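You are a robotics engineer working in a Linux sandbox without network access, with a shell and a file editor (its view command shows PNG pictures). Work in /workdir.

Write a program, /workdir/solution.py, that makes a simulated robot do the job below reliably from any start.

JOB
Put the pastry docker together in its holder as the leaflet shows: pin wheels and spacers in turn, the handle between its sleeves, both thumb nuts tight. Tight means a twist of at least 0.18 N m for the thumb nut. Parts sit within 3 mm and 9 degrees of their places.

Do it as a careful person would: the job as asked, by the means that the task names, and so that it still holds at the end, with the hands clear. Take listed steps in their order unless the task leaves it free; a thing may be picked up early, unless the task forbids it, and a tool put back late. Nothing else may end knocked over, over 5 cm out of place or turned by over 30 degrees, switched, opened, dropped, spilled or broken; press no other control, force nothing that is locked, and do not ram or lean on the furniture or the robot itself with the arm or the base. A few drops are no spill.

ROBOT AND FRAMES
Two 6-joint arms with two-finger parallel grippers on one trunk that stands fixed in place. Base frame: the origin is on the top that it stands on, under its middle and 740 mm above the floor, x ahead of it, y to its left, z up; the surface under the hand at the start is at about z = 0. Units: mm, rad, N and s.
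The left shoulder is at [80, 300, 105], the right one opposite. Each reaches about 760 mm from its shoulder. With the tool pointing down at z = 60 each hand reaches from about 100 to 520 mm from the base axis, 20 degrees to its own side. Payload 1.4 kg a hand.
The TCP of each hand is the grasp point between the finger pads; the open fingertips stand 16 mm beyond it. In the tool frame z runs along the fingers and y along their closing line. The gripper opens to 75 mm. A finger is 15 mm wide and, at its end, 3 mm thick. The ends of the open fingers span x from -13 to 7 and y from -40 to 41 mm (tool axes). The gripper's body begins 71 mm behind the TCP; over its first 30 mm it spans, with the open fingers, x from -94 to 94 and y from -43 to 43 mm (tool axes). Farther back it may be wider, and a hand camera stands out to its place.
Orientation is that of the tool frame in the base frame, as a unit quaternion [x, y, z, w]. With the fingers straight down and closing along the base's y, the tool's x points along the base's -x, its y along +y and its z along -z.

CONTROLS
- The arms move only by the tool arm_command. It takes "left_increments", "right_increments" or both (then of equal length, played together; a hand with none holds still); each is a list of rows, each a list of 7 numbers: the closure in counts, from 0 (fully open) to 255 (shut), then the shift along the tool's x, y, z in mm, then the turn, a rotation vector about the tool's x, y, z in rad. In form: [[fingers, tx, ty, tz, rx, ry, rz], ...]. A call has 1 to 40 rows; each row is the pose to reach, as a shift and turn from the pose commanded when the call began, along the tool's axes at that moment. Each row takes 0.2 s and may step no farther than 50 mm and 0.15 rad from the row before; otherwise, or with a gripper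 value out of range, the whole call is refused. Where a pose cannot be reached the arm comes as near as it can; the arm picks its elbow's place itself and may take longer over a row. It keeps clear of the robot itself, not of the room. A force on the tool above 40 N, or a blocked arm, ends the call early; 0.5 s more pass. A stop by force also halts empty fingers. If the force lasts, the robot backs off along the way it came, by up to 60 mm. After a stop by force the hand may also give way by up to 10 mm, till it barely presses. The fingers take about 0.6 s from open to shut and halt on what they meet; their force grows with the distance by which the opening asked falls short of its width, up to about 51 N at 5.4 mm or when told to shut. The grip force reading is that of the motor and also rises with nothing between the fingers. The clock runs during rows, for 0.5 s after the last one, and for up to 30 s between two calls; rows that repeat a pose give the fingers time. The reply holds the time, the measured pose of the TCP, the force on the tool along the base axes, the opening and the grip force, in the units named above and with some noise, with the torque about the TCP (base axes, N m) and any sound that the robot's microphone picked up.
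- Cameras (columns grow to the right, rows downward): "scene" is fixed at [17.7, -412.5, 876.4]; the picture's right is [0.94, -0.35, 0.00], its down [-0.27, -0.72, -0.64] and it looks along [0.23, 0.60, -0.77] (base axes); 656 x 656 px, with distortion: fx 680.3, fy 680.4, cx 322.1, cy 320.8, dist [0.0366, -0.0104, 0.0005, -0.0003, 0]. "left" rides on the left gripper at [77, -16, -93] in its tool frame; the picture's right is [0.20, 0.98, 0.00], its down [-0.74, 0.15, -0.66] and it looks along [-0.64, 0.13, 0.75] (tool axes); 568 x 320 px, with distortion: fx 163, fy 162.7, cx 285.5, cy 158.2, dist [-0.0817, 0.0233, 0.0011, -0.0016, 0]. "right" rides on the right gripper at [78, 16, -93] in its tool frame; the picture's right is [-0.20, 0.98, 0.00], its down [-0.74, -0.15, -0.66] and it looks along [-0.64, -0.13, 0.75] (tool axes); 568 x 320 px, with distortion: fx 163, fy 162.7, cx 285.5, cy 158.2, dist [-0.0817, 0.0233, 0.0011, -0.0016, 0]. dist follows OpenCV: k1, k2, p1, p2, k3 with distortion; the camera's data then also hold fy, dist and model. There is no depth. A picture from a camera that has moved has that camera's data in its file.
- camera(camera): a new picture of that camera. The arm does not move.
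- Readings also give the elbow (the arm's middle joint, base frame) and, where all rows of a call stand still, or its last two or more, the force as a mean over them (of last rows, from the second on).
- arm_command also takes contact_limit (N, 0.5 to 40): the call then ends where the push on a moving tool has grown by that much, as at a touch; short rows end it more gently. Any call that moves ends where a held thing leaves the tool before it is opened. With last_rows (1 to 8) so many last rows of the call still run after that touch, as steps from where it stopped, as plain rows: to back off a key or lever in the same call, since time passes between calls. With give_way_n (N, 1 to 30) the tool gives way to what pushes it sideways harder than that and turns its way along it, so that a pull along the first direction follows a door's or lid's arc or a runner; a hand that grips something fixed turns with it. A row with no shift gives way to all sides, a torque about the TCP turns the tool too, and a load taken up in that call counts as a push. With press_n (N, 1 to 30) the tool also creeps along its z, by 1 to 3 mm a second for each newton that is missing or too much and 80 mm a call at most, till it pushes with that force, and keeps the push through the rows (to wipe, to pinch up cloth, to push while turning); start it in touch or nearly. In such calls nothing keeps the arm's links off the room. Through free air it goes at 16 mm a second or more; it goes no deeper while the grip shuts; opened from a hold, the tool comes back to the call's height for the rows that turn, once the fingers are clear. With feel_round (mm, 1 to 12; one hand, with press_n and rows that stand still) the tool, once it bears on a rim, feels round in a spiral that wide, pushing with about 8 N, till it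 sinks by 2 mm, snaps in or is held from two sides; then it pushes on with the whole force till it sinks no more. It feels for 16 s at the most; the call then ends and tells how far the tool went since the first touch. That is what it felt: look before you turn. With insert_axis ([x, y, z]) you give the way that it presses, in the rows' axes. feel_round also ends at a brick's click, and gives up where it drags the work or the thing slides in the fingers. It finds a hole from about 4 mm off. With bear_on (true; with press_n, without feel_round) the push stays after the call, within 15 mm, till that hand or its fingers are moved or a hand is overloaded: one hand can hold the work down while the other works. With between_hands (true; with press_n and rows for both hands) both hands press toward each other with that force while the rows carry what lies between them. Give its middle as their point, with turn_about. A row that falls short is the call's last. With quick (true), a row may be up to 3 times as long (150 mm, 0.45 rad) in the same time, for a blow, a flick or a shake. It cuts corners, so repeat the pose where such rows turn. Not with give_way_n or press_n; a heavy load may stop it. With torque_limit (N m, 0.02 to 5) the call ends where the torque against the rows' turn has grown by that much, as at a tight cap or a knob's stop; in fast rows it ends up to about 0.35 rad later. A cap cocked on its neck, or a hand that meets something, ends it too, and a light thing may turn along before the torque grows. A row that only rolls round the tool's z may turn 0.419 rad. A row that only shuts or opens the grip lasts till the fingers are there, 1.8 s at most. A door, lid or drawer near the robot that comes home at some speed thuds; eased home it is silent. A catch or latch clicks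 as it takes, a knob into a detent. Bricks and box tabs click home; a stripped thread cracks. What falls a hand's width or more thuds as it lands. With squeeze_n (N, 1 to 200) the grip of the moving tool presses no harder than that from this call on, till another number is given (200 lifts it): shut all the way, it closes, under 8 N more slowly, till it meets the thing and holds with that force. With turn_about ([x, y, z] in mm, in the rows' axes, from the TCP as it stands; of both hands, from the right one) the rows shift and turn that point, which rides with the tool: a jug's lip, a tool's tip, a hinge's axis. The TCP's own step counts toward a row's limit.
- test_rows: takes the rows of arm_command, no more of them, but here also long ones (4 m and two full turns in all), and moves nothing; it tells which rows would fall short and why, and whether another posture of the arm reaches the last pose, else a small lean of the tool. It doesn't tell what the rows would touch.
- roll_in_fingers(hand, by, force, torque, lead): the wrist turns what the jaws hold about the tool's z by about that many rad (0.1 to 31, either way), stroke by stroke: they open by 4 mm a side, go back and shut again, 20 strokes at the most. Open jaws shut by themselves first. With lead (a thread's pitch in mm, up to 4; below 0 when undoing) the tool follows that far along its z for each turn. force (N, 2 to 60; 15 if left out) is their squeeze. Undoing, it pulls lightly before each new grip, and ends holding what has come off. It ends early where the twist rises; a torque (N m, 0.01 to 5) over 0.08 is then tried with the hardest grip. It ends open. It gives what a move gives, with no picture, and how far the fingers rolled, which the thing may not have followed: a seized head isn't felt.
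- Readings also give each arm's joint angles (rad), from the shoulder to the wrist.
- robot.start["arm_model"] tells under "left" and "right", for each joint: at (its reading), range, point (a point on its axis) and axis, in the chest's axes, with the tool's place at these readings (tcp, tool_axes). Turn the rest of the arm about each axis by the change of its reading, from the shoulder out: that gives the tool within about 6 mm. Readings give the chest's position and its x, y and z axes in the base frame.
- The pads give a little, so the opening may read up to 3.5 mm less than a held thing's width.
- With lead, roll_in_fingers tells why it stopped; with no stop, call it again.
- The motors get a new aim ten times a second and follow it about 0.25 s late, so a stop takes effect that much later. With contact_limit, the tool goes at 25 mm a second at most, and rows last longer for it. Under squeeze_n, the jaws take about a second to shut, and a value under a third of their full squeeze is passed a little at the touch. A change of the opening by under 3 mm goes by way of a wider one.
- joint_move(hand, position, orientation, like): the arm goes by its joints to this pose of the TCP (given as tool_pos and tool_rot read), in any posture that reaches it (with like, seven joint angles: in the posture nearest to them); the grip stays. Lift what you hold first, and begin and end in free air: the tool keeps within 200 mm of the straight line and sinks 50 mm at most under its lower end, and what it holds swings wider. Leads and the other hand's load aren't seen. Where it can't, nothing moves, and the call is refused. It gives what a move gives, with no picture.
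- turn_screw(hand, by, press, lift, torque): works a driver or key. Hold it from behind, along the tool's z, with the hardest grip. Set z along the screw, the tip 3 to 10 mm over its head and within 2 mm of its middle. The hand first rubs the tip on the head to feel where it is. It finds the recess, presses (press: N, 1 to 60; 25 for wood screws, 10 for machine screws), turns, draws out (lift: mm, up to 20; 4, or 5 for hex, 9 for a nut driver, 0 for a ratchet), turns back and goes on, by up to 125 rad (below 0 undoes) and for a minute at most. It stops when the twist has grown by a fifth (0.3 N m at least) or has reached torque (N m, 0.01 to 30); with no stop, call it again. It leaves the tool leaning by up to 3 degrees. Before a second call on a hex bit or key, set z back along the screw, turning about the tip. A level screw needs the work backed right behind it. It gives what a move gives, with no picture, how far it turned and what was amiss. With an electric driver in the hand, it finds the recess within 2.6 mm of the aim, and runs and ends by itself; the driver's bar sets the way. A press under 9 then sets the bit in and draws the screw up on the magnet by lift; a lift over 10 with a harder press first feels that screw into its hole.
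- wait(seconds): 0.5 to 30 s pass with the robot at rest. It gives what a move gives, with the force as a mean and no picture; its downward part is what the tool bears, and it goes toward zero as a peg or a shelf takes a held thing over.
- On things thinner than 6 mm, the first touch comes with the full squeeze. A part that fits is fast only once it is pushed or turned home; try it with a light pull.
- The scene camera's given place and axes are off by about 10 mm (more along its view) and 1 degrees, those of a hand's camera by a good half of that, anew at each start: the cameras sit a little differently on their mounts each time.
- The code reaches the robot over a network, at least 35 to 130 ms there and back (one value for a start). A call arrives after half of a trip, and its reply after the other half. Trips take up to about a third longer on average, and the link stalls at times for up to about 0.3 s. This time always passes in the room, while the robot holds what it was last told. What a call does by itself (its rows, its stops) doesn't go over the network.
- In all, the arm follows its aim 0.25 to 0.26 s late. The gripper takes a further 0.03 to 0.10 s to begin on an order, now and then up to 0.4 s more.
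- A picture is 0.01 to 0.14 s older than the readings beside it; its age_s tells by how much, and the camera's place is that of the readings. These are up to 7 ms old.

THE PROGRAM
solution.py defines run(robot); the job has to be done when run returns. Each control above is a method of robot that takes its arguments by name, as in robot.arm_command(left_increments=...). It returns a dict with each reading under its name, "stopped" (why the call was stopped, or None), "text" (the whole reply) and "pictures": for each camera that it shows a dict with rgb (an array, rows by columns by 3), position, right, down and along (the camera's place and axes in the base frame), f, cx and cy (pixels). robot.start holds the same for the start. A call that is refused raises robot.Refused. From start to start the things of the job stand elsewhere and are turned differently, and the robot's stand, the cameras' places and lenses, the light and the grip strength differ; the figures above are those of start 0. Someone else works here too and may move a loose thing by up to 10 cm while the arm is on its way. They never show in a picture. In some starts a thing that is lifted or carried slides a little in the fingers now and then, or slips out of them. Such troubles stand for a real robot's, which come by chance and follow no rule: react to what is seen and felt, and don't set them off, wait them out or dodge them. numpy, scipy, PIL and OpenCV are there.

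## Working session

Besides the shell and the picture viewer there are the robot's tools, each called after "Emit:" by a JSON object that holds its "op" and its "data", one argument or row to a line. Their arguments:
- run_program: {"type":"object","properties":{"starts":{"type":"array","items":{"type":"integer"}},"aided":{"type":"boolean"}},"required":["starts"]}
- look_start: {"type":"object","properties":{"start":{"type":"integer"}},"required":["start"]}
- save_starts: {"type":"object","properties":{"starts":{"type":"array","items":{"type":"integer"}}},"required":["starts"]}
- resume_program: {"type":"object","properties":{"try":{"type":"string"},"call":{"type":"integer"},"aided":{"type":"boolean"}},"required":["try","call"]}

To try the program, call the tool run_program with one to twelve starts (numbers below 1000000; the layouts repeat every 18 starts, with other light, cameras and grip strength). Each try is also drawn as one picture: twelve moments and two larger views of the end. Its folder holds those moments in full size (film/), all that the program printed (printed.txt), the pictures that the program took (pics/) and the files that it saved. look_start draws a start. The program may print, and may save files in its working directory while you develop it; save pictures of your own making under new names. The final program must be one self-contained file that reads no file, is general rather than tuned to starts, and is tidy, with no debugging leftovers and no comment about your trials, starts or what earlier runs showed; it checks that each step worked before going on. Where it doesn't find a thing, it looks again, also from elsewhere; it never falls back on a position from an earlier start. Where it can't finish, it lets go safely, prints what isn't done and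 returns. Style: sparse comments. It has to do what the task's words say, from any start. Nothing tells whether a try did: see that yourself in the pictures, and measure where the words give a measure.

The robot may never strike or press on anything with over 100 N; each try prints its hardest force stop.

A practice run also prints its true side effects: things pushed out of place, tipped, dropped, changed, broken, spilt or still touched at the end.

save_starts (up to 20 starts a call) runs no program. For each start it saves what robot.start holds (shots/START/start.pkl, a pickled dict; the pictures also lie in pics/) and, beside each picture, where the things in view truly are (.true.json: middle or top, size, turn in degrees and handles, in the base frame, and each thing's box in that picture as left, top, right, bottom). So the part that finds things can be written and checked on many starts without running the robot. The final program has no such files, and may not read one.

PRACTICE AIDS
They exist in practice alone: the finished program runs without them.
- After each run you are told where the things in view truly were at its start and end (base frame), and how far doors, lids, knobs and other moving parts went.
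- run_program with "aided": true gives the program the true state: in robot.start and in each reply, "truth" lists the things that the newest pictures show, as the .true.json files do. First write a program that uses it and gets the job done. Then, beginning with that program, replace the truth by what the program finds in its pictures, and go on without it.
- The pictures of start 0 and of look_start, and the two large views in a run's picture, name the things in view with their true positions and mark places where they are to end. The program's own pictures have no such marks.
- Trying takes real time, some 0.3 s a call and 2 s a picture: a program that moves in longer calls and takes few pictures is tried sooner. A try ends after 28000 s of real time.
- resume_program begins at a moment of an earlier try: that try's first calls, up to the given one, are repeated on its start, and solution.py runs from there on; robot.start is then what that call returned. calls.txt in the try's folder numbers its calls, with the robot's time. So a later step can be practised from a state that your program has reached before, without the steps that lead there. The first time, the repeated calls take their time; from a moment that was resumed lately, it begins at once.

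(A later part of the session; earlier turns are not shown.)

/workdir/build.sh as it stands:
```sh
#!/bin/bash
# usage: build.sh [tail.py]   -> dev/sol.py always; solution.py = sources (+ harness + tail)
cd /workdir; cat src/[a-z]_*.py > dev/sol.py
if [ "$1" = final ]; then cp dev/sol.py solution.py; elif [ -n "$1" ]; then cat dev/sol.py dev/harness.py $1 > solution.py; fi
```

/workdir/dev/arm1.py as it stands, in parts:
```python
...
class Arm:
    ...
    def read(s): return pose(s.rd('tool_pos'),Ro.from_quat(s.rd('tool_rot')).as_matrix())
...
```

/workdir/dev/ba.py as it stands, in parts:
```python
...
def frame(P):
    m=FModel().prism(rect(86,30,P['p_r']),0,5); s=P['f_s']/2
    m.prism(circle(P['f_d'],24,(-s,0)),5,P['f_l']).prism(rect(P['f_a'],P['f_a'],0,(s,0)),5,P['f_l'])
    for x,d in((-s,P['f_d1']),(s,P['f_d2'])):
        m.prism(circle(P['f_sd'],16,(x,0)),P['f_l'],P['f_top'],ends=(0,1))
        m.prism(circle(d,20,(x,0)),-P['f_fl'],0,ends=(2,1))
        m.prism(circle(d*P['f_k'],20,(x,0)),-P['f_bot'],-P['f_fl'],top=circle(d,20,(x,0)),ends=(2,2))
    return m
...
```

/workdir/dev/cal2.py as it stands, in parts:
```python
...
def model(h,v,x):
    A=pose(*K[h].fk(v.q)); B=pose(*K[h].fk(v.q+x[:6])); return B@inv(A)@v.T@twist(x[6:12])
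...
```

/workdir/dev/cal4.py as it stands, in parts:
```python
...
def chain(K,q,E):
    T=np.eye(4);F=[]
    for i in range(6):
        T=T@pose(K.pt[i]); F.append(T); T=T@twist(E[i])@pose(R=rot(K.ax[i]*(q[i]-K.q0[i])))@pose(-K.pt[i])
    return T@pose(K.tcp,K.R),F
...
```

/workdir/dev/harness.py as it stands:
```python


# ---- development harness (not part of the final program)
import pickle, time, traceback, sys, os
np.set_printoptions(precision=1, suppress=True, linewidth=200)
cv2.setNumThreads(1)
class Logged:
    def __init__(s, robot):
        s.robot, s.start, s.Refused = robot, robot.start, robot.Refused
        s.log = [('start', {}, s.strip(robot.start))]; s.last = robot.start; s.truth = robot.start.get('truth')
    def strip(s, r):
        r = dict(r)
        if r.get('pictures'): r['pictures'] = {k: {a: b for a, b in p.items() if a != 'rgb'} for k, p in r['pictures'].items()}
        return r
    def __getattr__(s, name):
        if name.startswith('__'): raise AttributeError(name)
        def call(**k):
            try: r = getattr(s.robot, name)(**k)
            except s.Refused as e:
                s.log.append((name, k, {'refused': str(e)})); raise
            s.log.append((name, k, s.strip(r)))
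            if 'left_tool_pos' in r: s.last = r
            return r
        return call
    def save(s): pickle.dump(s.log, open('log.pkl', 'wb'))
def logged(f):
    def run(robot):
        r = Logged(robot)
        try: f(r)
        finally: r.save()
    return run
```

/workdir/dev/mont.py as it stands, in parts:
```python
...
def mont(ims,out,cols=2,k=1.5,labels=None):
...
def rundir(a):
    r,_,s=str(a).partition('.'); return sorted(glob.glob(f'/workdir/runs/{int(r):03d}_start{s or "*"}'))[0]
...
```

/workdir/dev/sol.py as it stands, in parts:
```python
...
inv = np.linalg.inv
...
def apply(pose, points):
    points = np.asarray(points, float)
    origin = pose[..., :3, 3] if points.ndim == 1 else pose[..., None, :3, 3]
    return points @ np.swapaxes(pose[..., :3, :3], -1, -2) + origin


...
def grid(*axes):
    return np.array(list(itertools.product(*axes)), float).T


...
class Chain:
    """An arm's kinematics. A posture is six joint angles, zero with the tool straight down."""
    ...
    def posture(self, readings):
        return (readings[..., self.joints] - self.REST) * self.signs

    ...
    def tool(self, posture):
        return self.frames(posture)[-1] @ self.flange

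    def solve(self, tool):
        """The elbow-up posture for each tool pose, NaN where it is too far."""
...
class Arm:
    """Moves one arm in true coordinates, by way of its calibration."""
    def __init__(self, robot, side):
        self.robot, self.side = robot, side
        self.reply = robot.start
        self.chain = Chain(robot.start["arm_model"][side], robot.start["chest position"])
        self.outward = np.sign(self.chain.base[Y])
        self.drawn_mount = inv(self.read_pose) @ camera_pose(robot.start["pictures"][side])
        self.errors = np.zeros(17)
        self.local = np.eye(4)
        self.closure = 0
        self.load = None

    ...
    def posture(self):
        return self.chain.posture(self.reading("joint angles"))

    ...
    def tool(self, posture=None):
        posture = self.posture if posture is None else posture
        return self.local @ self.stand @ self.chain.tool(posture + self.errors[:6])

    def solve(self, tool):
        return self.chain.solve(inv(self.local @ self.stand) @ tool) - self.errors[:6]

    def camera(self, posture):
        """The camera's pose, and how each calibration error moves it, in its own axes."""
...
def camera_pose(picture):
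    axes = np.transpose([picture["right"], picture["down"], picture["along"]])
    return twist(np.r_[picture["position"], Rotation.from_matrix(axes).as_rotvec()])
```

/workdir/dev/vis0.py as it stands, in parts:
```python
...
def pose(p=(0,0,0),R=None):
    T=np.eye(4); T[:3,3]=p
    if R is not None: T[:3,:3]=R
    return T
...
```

View /workdir/v/a.png

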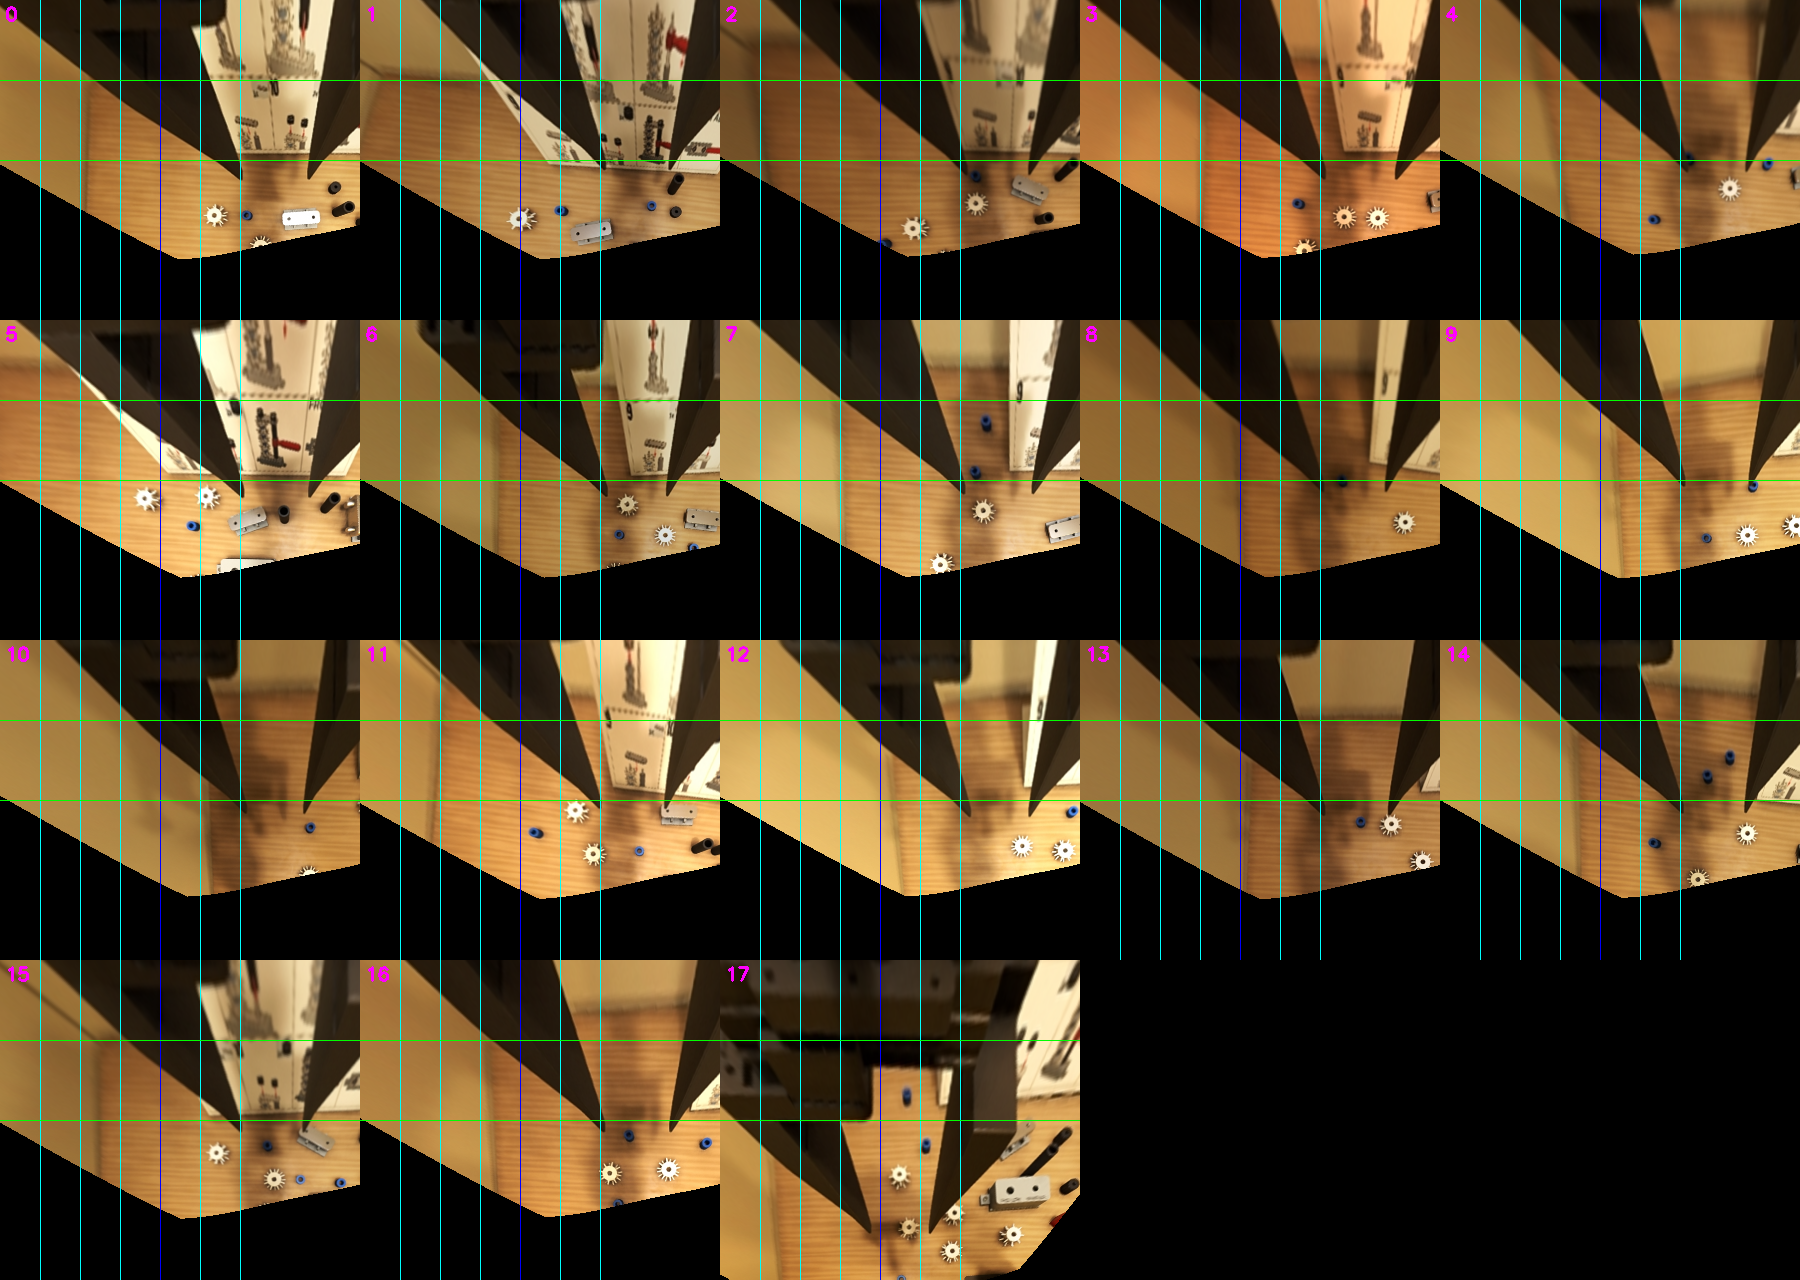

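```bash
cd /workdir/src && python3 - <<'E'
s=open('b_arm.py').read()
s=s.replace('''        self.chain = Chain(robot.start["arm_model"][side], robot.start["chest position"])
        self.outward = np.sign(self.chain.base[Y])
        self.drawn_mount = inv(self.read_pose) @ camera_pose(robot.start["pictures"][side])
''','''        model = robot.start["arm_model"][side]
        self.chain = Chain(model, robot.start["chest position"])
        self.outward = np.sign(self.chain.base[Y])
        start = self.chain.tool(self.chain.posture(np.array(model["at"])))
        self.drawn_mount = inv(start) @ camera_pose(robot.start["pictures"][side])
''')
open('b_arm.py','w').write(s)
E
cat > c_view.py <<'E'


# Pictures

class View:
    """A hand camera's picture, with the posture it was taken in and what was seen in it."""

    def __init__(self, arm, picture):
        self.arm, self.opening = arm, arm.opening
        self.posture = arm.chain.solve(camera_pose(picture) @ inv(arm.drawn_mount))
        self.pose = arm.camera(self.posture)[0]
        self.slack = np.zeros(6)
        self.sightings = {}
        self.focal = np.array([picture["f"], picture.get("fy", picture["f"])])
        self.centre = np.array([picture["cx"], picture["cy"]])
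        self.distortion = np.array(picture["dist"], float)
        self.image = cv2.GaussianBlur(picture["rgb"].astype(np.float32), (0, 0), 0.6)
        self.size = np.array(self.image.shape[1::-1])
        self.clear = np.pad(np.ones(self.size[::-1] - 6, np.uint8), 3)
        spots = np.stack([*grid(range(120, 460, 10), range(-400, 400, 10)), np.zeros(2720)], -1)
        pixels, seen = self.locate(spots)
        colours = self.sample(self.image, pixels[None])[0]
        colours = colours[seen & (colours.max(1) > 70)]
        self.wood = np.median(colours if len(colours) > 30 else self.image[:100, 284], 0)

    def project(self, points):
        """Pixels of points given in the camera's frame."""
        depth = np.maximum(points[..., Z], 1e-3)
        x, y = np.clip(points[..., X] / depth, -4, 4), np.clip(points[..., Y] / depth, -4, 4)
        k1, k2, p1, p2, k3 = self.distortion.tolist()
        r2 = x * x + y * y
        gain = 1 + r2 * (k1 + r2 * (k2 + r2 * k3)) + 2 * (p1 * y + p2 * x)
        return np.stack([x * gain + p2 * r2, y * gain + p1 * r2], -1) * self.focal + self.centre

    def rays(self, pixels):
        lens = np.column_stack([np.diag([*self.focal, 0])[:, :2], [*self.centre, 1]])
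        flat = cv2.undistortPointsIter(np.reshape(pixels, (-1, 1, 2)).astype(float), lens,
                                       self.distortion, None, None, (3, 40, 1e-6))[:, 0]
        return np.column_stack([flat, np.ones(len(flat))])

    def shows(self, pixels):
        column, row = np.moveaxis(np.clip(pixels.round(), 0, self.size - 1).astype(int), -1, 0)
        return self.clear[row, column] > 0

    def locate(self, points):
        pixels = self.project(apply(inv(self.pose), points))
        return pixels, self.shows(pixels)

    def ground(self, pixels, height):
        rays = self.rays(pixels) @ self.pose[:3, :3].T
        return self.pose[:3, 3] + rays * (height - self.pose[Z, 3]) / np.minimum(rays[:, Z:], -0.01)

    def slopes(self, points, normals):
        """How far the points move along their normals in the picture, per mm of each axis."""
        moved = self.project(points + 0.01 * np.eye(3)[:, None]) - self.project(points)
        return (moved * normals).sum(-1).T / 0.01

    @staticmethod
    def sample(image, pixels, method=cv2.INTER_LINEAR):
        return cv2.remap(image, pixels.astype(np.float32), None, method, None, cv2.BORDER_REPLICATE)

    def tones(self):
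        """How blue, black, red and pale each pixel is beside the wood of the table, 0 to 1."""
        red, green, blue = np.moveaxis(np.log((self.image + 10) / (self.wood + 10)), -1, 0)
        cool = blue - red
        tones = [np.minimum((cool - 0.9) / 0.3, (-0.3 - red) / 0.3),
                 np.minimum((-0.95 - red) / 0.3, (1.2 - cool) / 0.3),
                 (red - green - 0.45) / 0.3,
                 np.minimum((cool - 0.15) / 0.2, (red + 0.7) / 0.3)]
        return np.clip(np.stack(tones, -1), 0, 1).astype(np.float32)
E
../build.sh; cd ../dev; cat > off.py <<'E'
import os; os.environ['OMP_NUM_THREADS']='1'; os.environ['OPENBLAS_NUM_THREADS']='1'
import pickle,glob,time,sys
from sol import *
from mont import mont,rundir
np.set_printoptions(precision=1,suppress=True,linewidth=200)
class Fake:
    Refused=KeyError
def load(run):
    d=rundir(run); L=pickle.load(open(d+'/log.pkl','rb')); r=Fake(); r.start=L[0][2]; r.dir=d; r.log=L
    arms={h:Arm(r,h) for h in('left','right')}; pics=[]; last=r.start; truth={}
    for i,(n,k,x) in enumerate(L):
        if 'left_tool_pos' in x: last=x
        for t in x.get('truth') or []: truth.setdefault((t['name'],*t['centre']),t)
        if n=='camera' and k['camera']!='scene':
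            h=k['camera']; p=dict(x['pictures'][h]); p['rgb']=cv2.imread(f'{d}/pics/{i:03d}_{h}.png')[:,:,::-1]; pics.append((i,h,p,last))
    return r,arms,pics,list(truth.values())
def view(arms,pic):
    i,h,p,last=pic; arms[h].reply=last; v=View(arms[h],p); v.i=i; return v
def bgr(im): return np.ascontiguousarray(np.clip(im[...,::-1],0,255).astype(np.uint8))
RUNS=['22.0','22.1']+[f'23.{i}' for i in range(2,8)]
E
cat > t3.py <<'E'
from off import *
ims=[]; D=[]
for run in RUNS:
    r,arms,pics,truth=load(run)
    for p in pics:
        v=view(arms,p); D.append(v.posture-v.arm.posture)
    for p in (pics[4],[p for p in pics if p[1]=='left'][7]):
        v=view(arms,p); t=v.tones(); print(run,v.wood)
        ims+=[bgr(v.image),bgr(t[...,:1]*[0,0,255]+t[...,1:2]*[0,200,0]+t[...,2:3]*[255,0,0]+t[...,3:]*160)]
print(np.degrees(np.mean(D,0))*100,np.degrees(np.std(D,0))*100)
mont(ims,'../v/a.png',4,.8)
E
python3 t3.py
```

```text
[ WARN:0@1.150] global loadsave.cpp:275 findDecoder imread_('/workdir/runs/022_start0/pics/004_right.png'): can't open/read file: check file path/integrity
Traceback (most recent call last):
  File "/workdir/dev/t3.py", line 4, in <module>
    r,arms,pics,truth=load(run)
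                      ~~~~^^^^^
  File "/workdir/dev/off.py", line 15, in load
    h=k['camera']; p=dict(x['pictures'][h]); p['rgb']=cv2.imread(f'{d}/pics/{i:03d}_{h}.png')[:,:,::-1]; pics.append((i,h,p,last))
                                                      ~~~~~~~~~~~~~~~~~~~~~~~~~~~~~~~~~~~~~~~^^^^^^^^^^
TypeError: 'NoneType' object is not subscriptable
```

View /workdir/v/a.png

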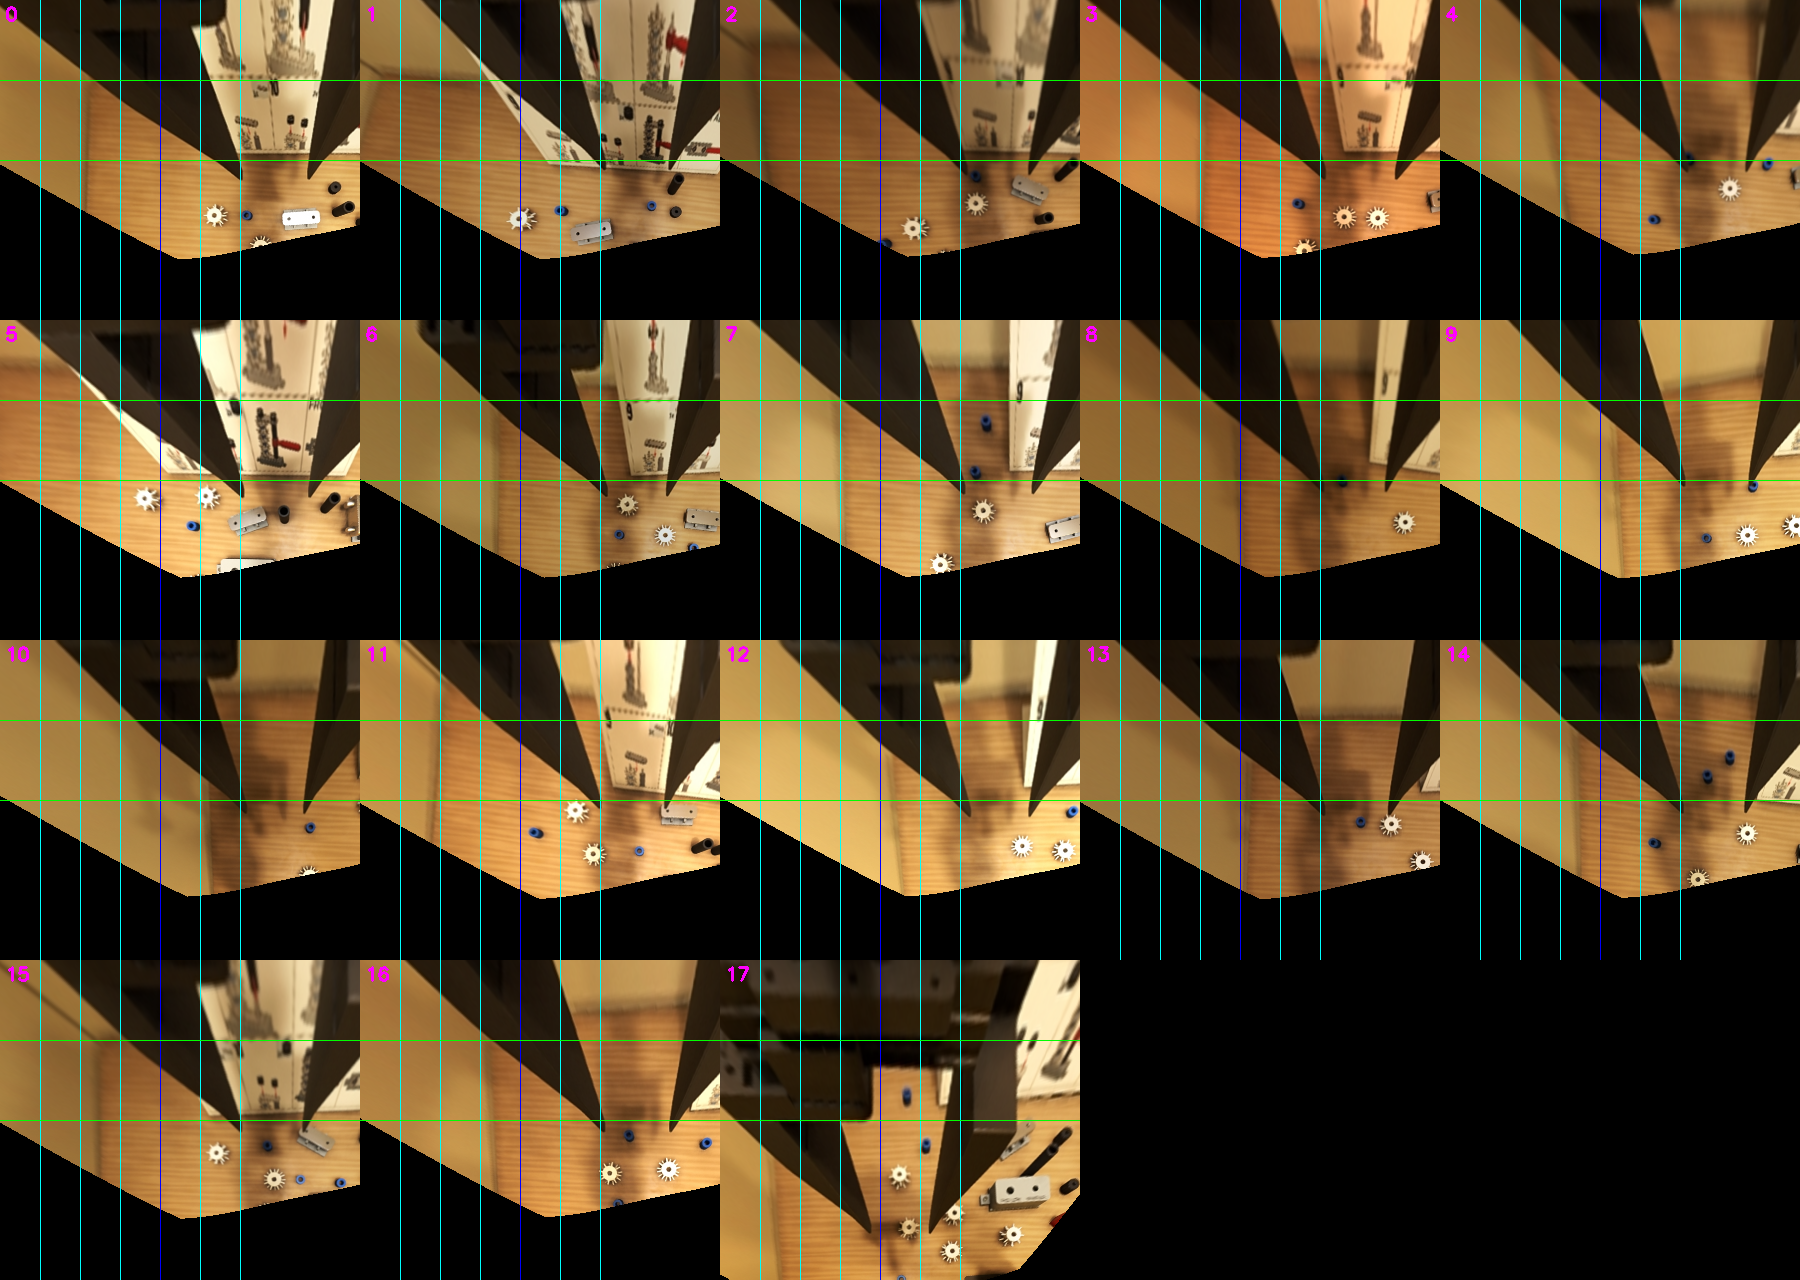

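```bash
cd /workdir/dev; head -8 ../runs/022_start0/calls.txt | cut -c1-100; sed -i 's/{i:03d}_{h}/{i+1:03d}_{h}/; s/pics.append((i,h/pics.append((i+1,h/' off.py; python3 t3.py
```

```text
1 3.7 s arm_command
2 9.1 s arm_command
3 10.1 s arm_command
4 10.2 s camera
5 12.3 s arm_command
6 12.4 s camera
7 14.9 s arm_command
8 15.0 s camera[ WARN:0@0.674] global loadsave.cpp:275 findDecoder imread_('/workdir/runs/022_start0/pics/009_right.png'): can't open/read file: check file path/integrity
Traceback (most recent call last):
  File "/workdir/dev/t3.py", line 4, in <module>
    r,arms,pics,truth=load(run)
                      ~~~~^^^^^
  File "/workdir/dev/off.py", line 15, in load
    h=k['camera']; p=dict(x['pictures'][h]); p['rgb']=cv2.imread(f'{d}/pics/{i+1:03d}_{h}.png')[:,:,::-1]; pics.append((i+1,h,p,last))
                                                      ~~~~~~~~~~~~~~~~~~~~~~~~~~~~~~~~~~~~~~~~~^^^^^^^^^^
TypeError: 'NoneType' object is not subscriptable
```

```bash
cd /workdir/dev; python3 - <<'E'
s=open('off.py').read()
s=s.replace("last=r.start; truth={}","last=r.start; truth={}\n    files=sorted([f for f in glob.glob(d+'/pics/*.png') if '/000_' not in f],key=lambda f:int(os.path.basename(f).split('_')[0]))")
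s=s.replace("        if n=='camera' and k['camera']!='scene':\n","        if n=='camera':\n            f=files.pop(0)\n            if k['camera']=='scene': continue\n")
s=s.replace("cv2.imread(f'{d}/pics/{i+1:03d}_{h}.png')","cv2.imread(f)").replace("(i+1,h","(i,h")
open('off.py','w').write(s)
E
python3 t3.py
```

```text
22.0 [212.2 158.1  88. ]
22.0 [220.8 167.7  95.2]
22.1 [205.4 157.3  96.3]
22.1 [180.2 136.4  78.5]
23.2 [196.3 141.7  79.8]
23.2 [187.2 131.5  67. ]
23.3 [197.8 142.8  83.1]
23.3 [232.1 148.7  76.6]
23.4 [209.4 157.3  88.5]
23.4 [195.4 143.5  77.5]
23.5 [201.1 153.7  91.3]
23.5 [223.7 173.6  99.4]
23.6 [226.7 175.1 104.2]
23.6 [201.5 157.3  93.2]
23.7 [206.7 161.6 103. ]
23.7 [218.  172.5 108.1]
[-2.   1.8 -1.4 -1.9  1.   2.4] [19.3 21.5 30.2 15.5  9.6 19.8]
```

```bash
cd /workdir/dev; cat > t4.py <<'E'
from off import *
D=[]
for run in RUNS[:3]:
    r,arms,pics,truth=load(run)
    for p in pics:
        v=view(arms,p); D.append(v.posture-v.arm.posture)
        if run==RUNS[0] and len(D)<12: print(p[0],np.degrees(D[-1])*100,p[2]['age_s'],r.log[p[0]][2]['text'][:60].replace('\n',' '),p[3]['time'])
print(np.percentile(np.abs(np.degrees(D))*100,[50,75,90,99],axis=0))
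E
python3 t4.py
```

```text
4 [-40.6  21.7  -7.4   0.5  23.9  41.4] 0.044 taken 10.1
6 [-44.6   6.9  -9.6  11.3  15.   36.8] 0.019 taken 12.3
8 [-37.6  -4.8  14.9  15.4  24.3  41.6] 0.042 taken 14.9
10 [-18.8 -14.9  27.3 -10.6   9.2  13.9] 0.03 taken 17.0
12 [-8.5 -9.2 12.8  1.1  0.8 11.8] 0.033 taken 19.3
14 [ 9.5 -5.4 -8.   2.   6.4  1.4] 0.045 taken 22.0
16 [ 36.1  10.9   2.   -0.5  -9.2 -34.4] 0.035 taken 24.7
18 [ 20.7 -16.5  10.2   6.    2.4 -23.6] 0.033 taken 26.8
20 [-1.1  1.2  1.8 -3.   3.9 -2. ] 0.036 taken 29.0
22 [-28.3 -11.6  -1.5  -9.7   9.   29.3] 0.044 taken 31.2
24 [-23.7  22.2 -19.2  -7.5  15.1  18.1] 0.046 taken 33.3
[[13.4 12.  15.   6.9  5.5 13.8]
 [22.4 23.2 28.6 13.8 10.  22.5]
 [30.8 41.5 45.4 21.2 15.3 31.6]
 [42.  69.  93.8 45.4 23.8 43. ]]
```

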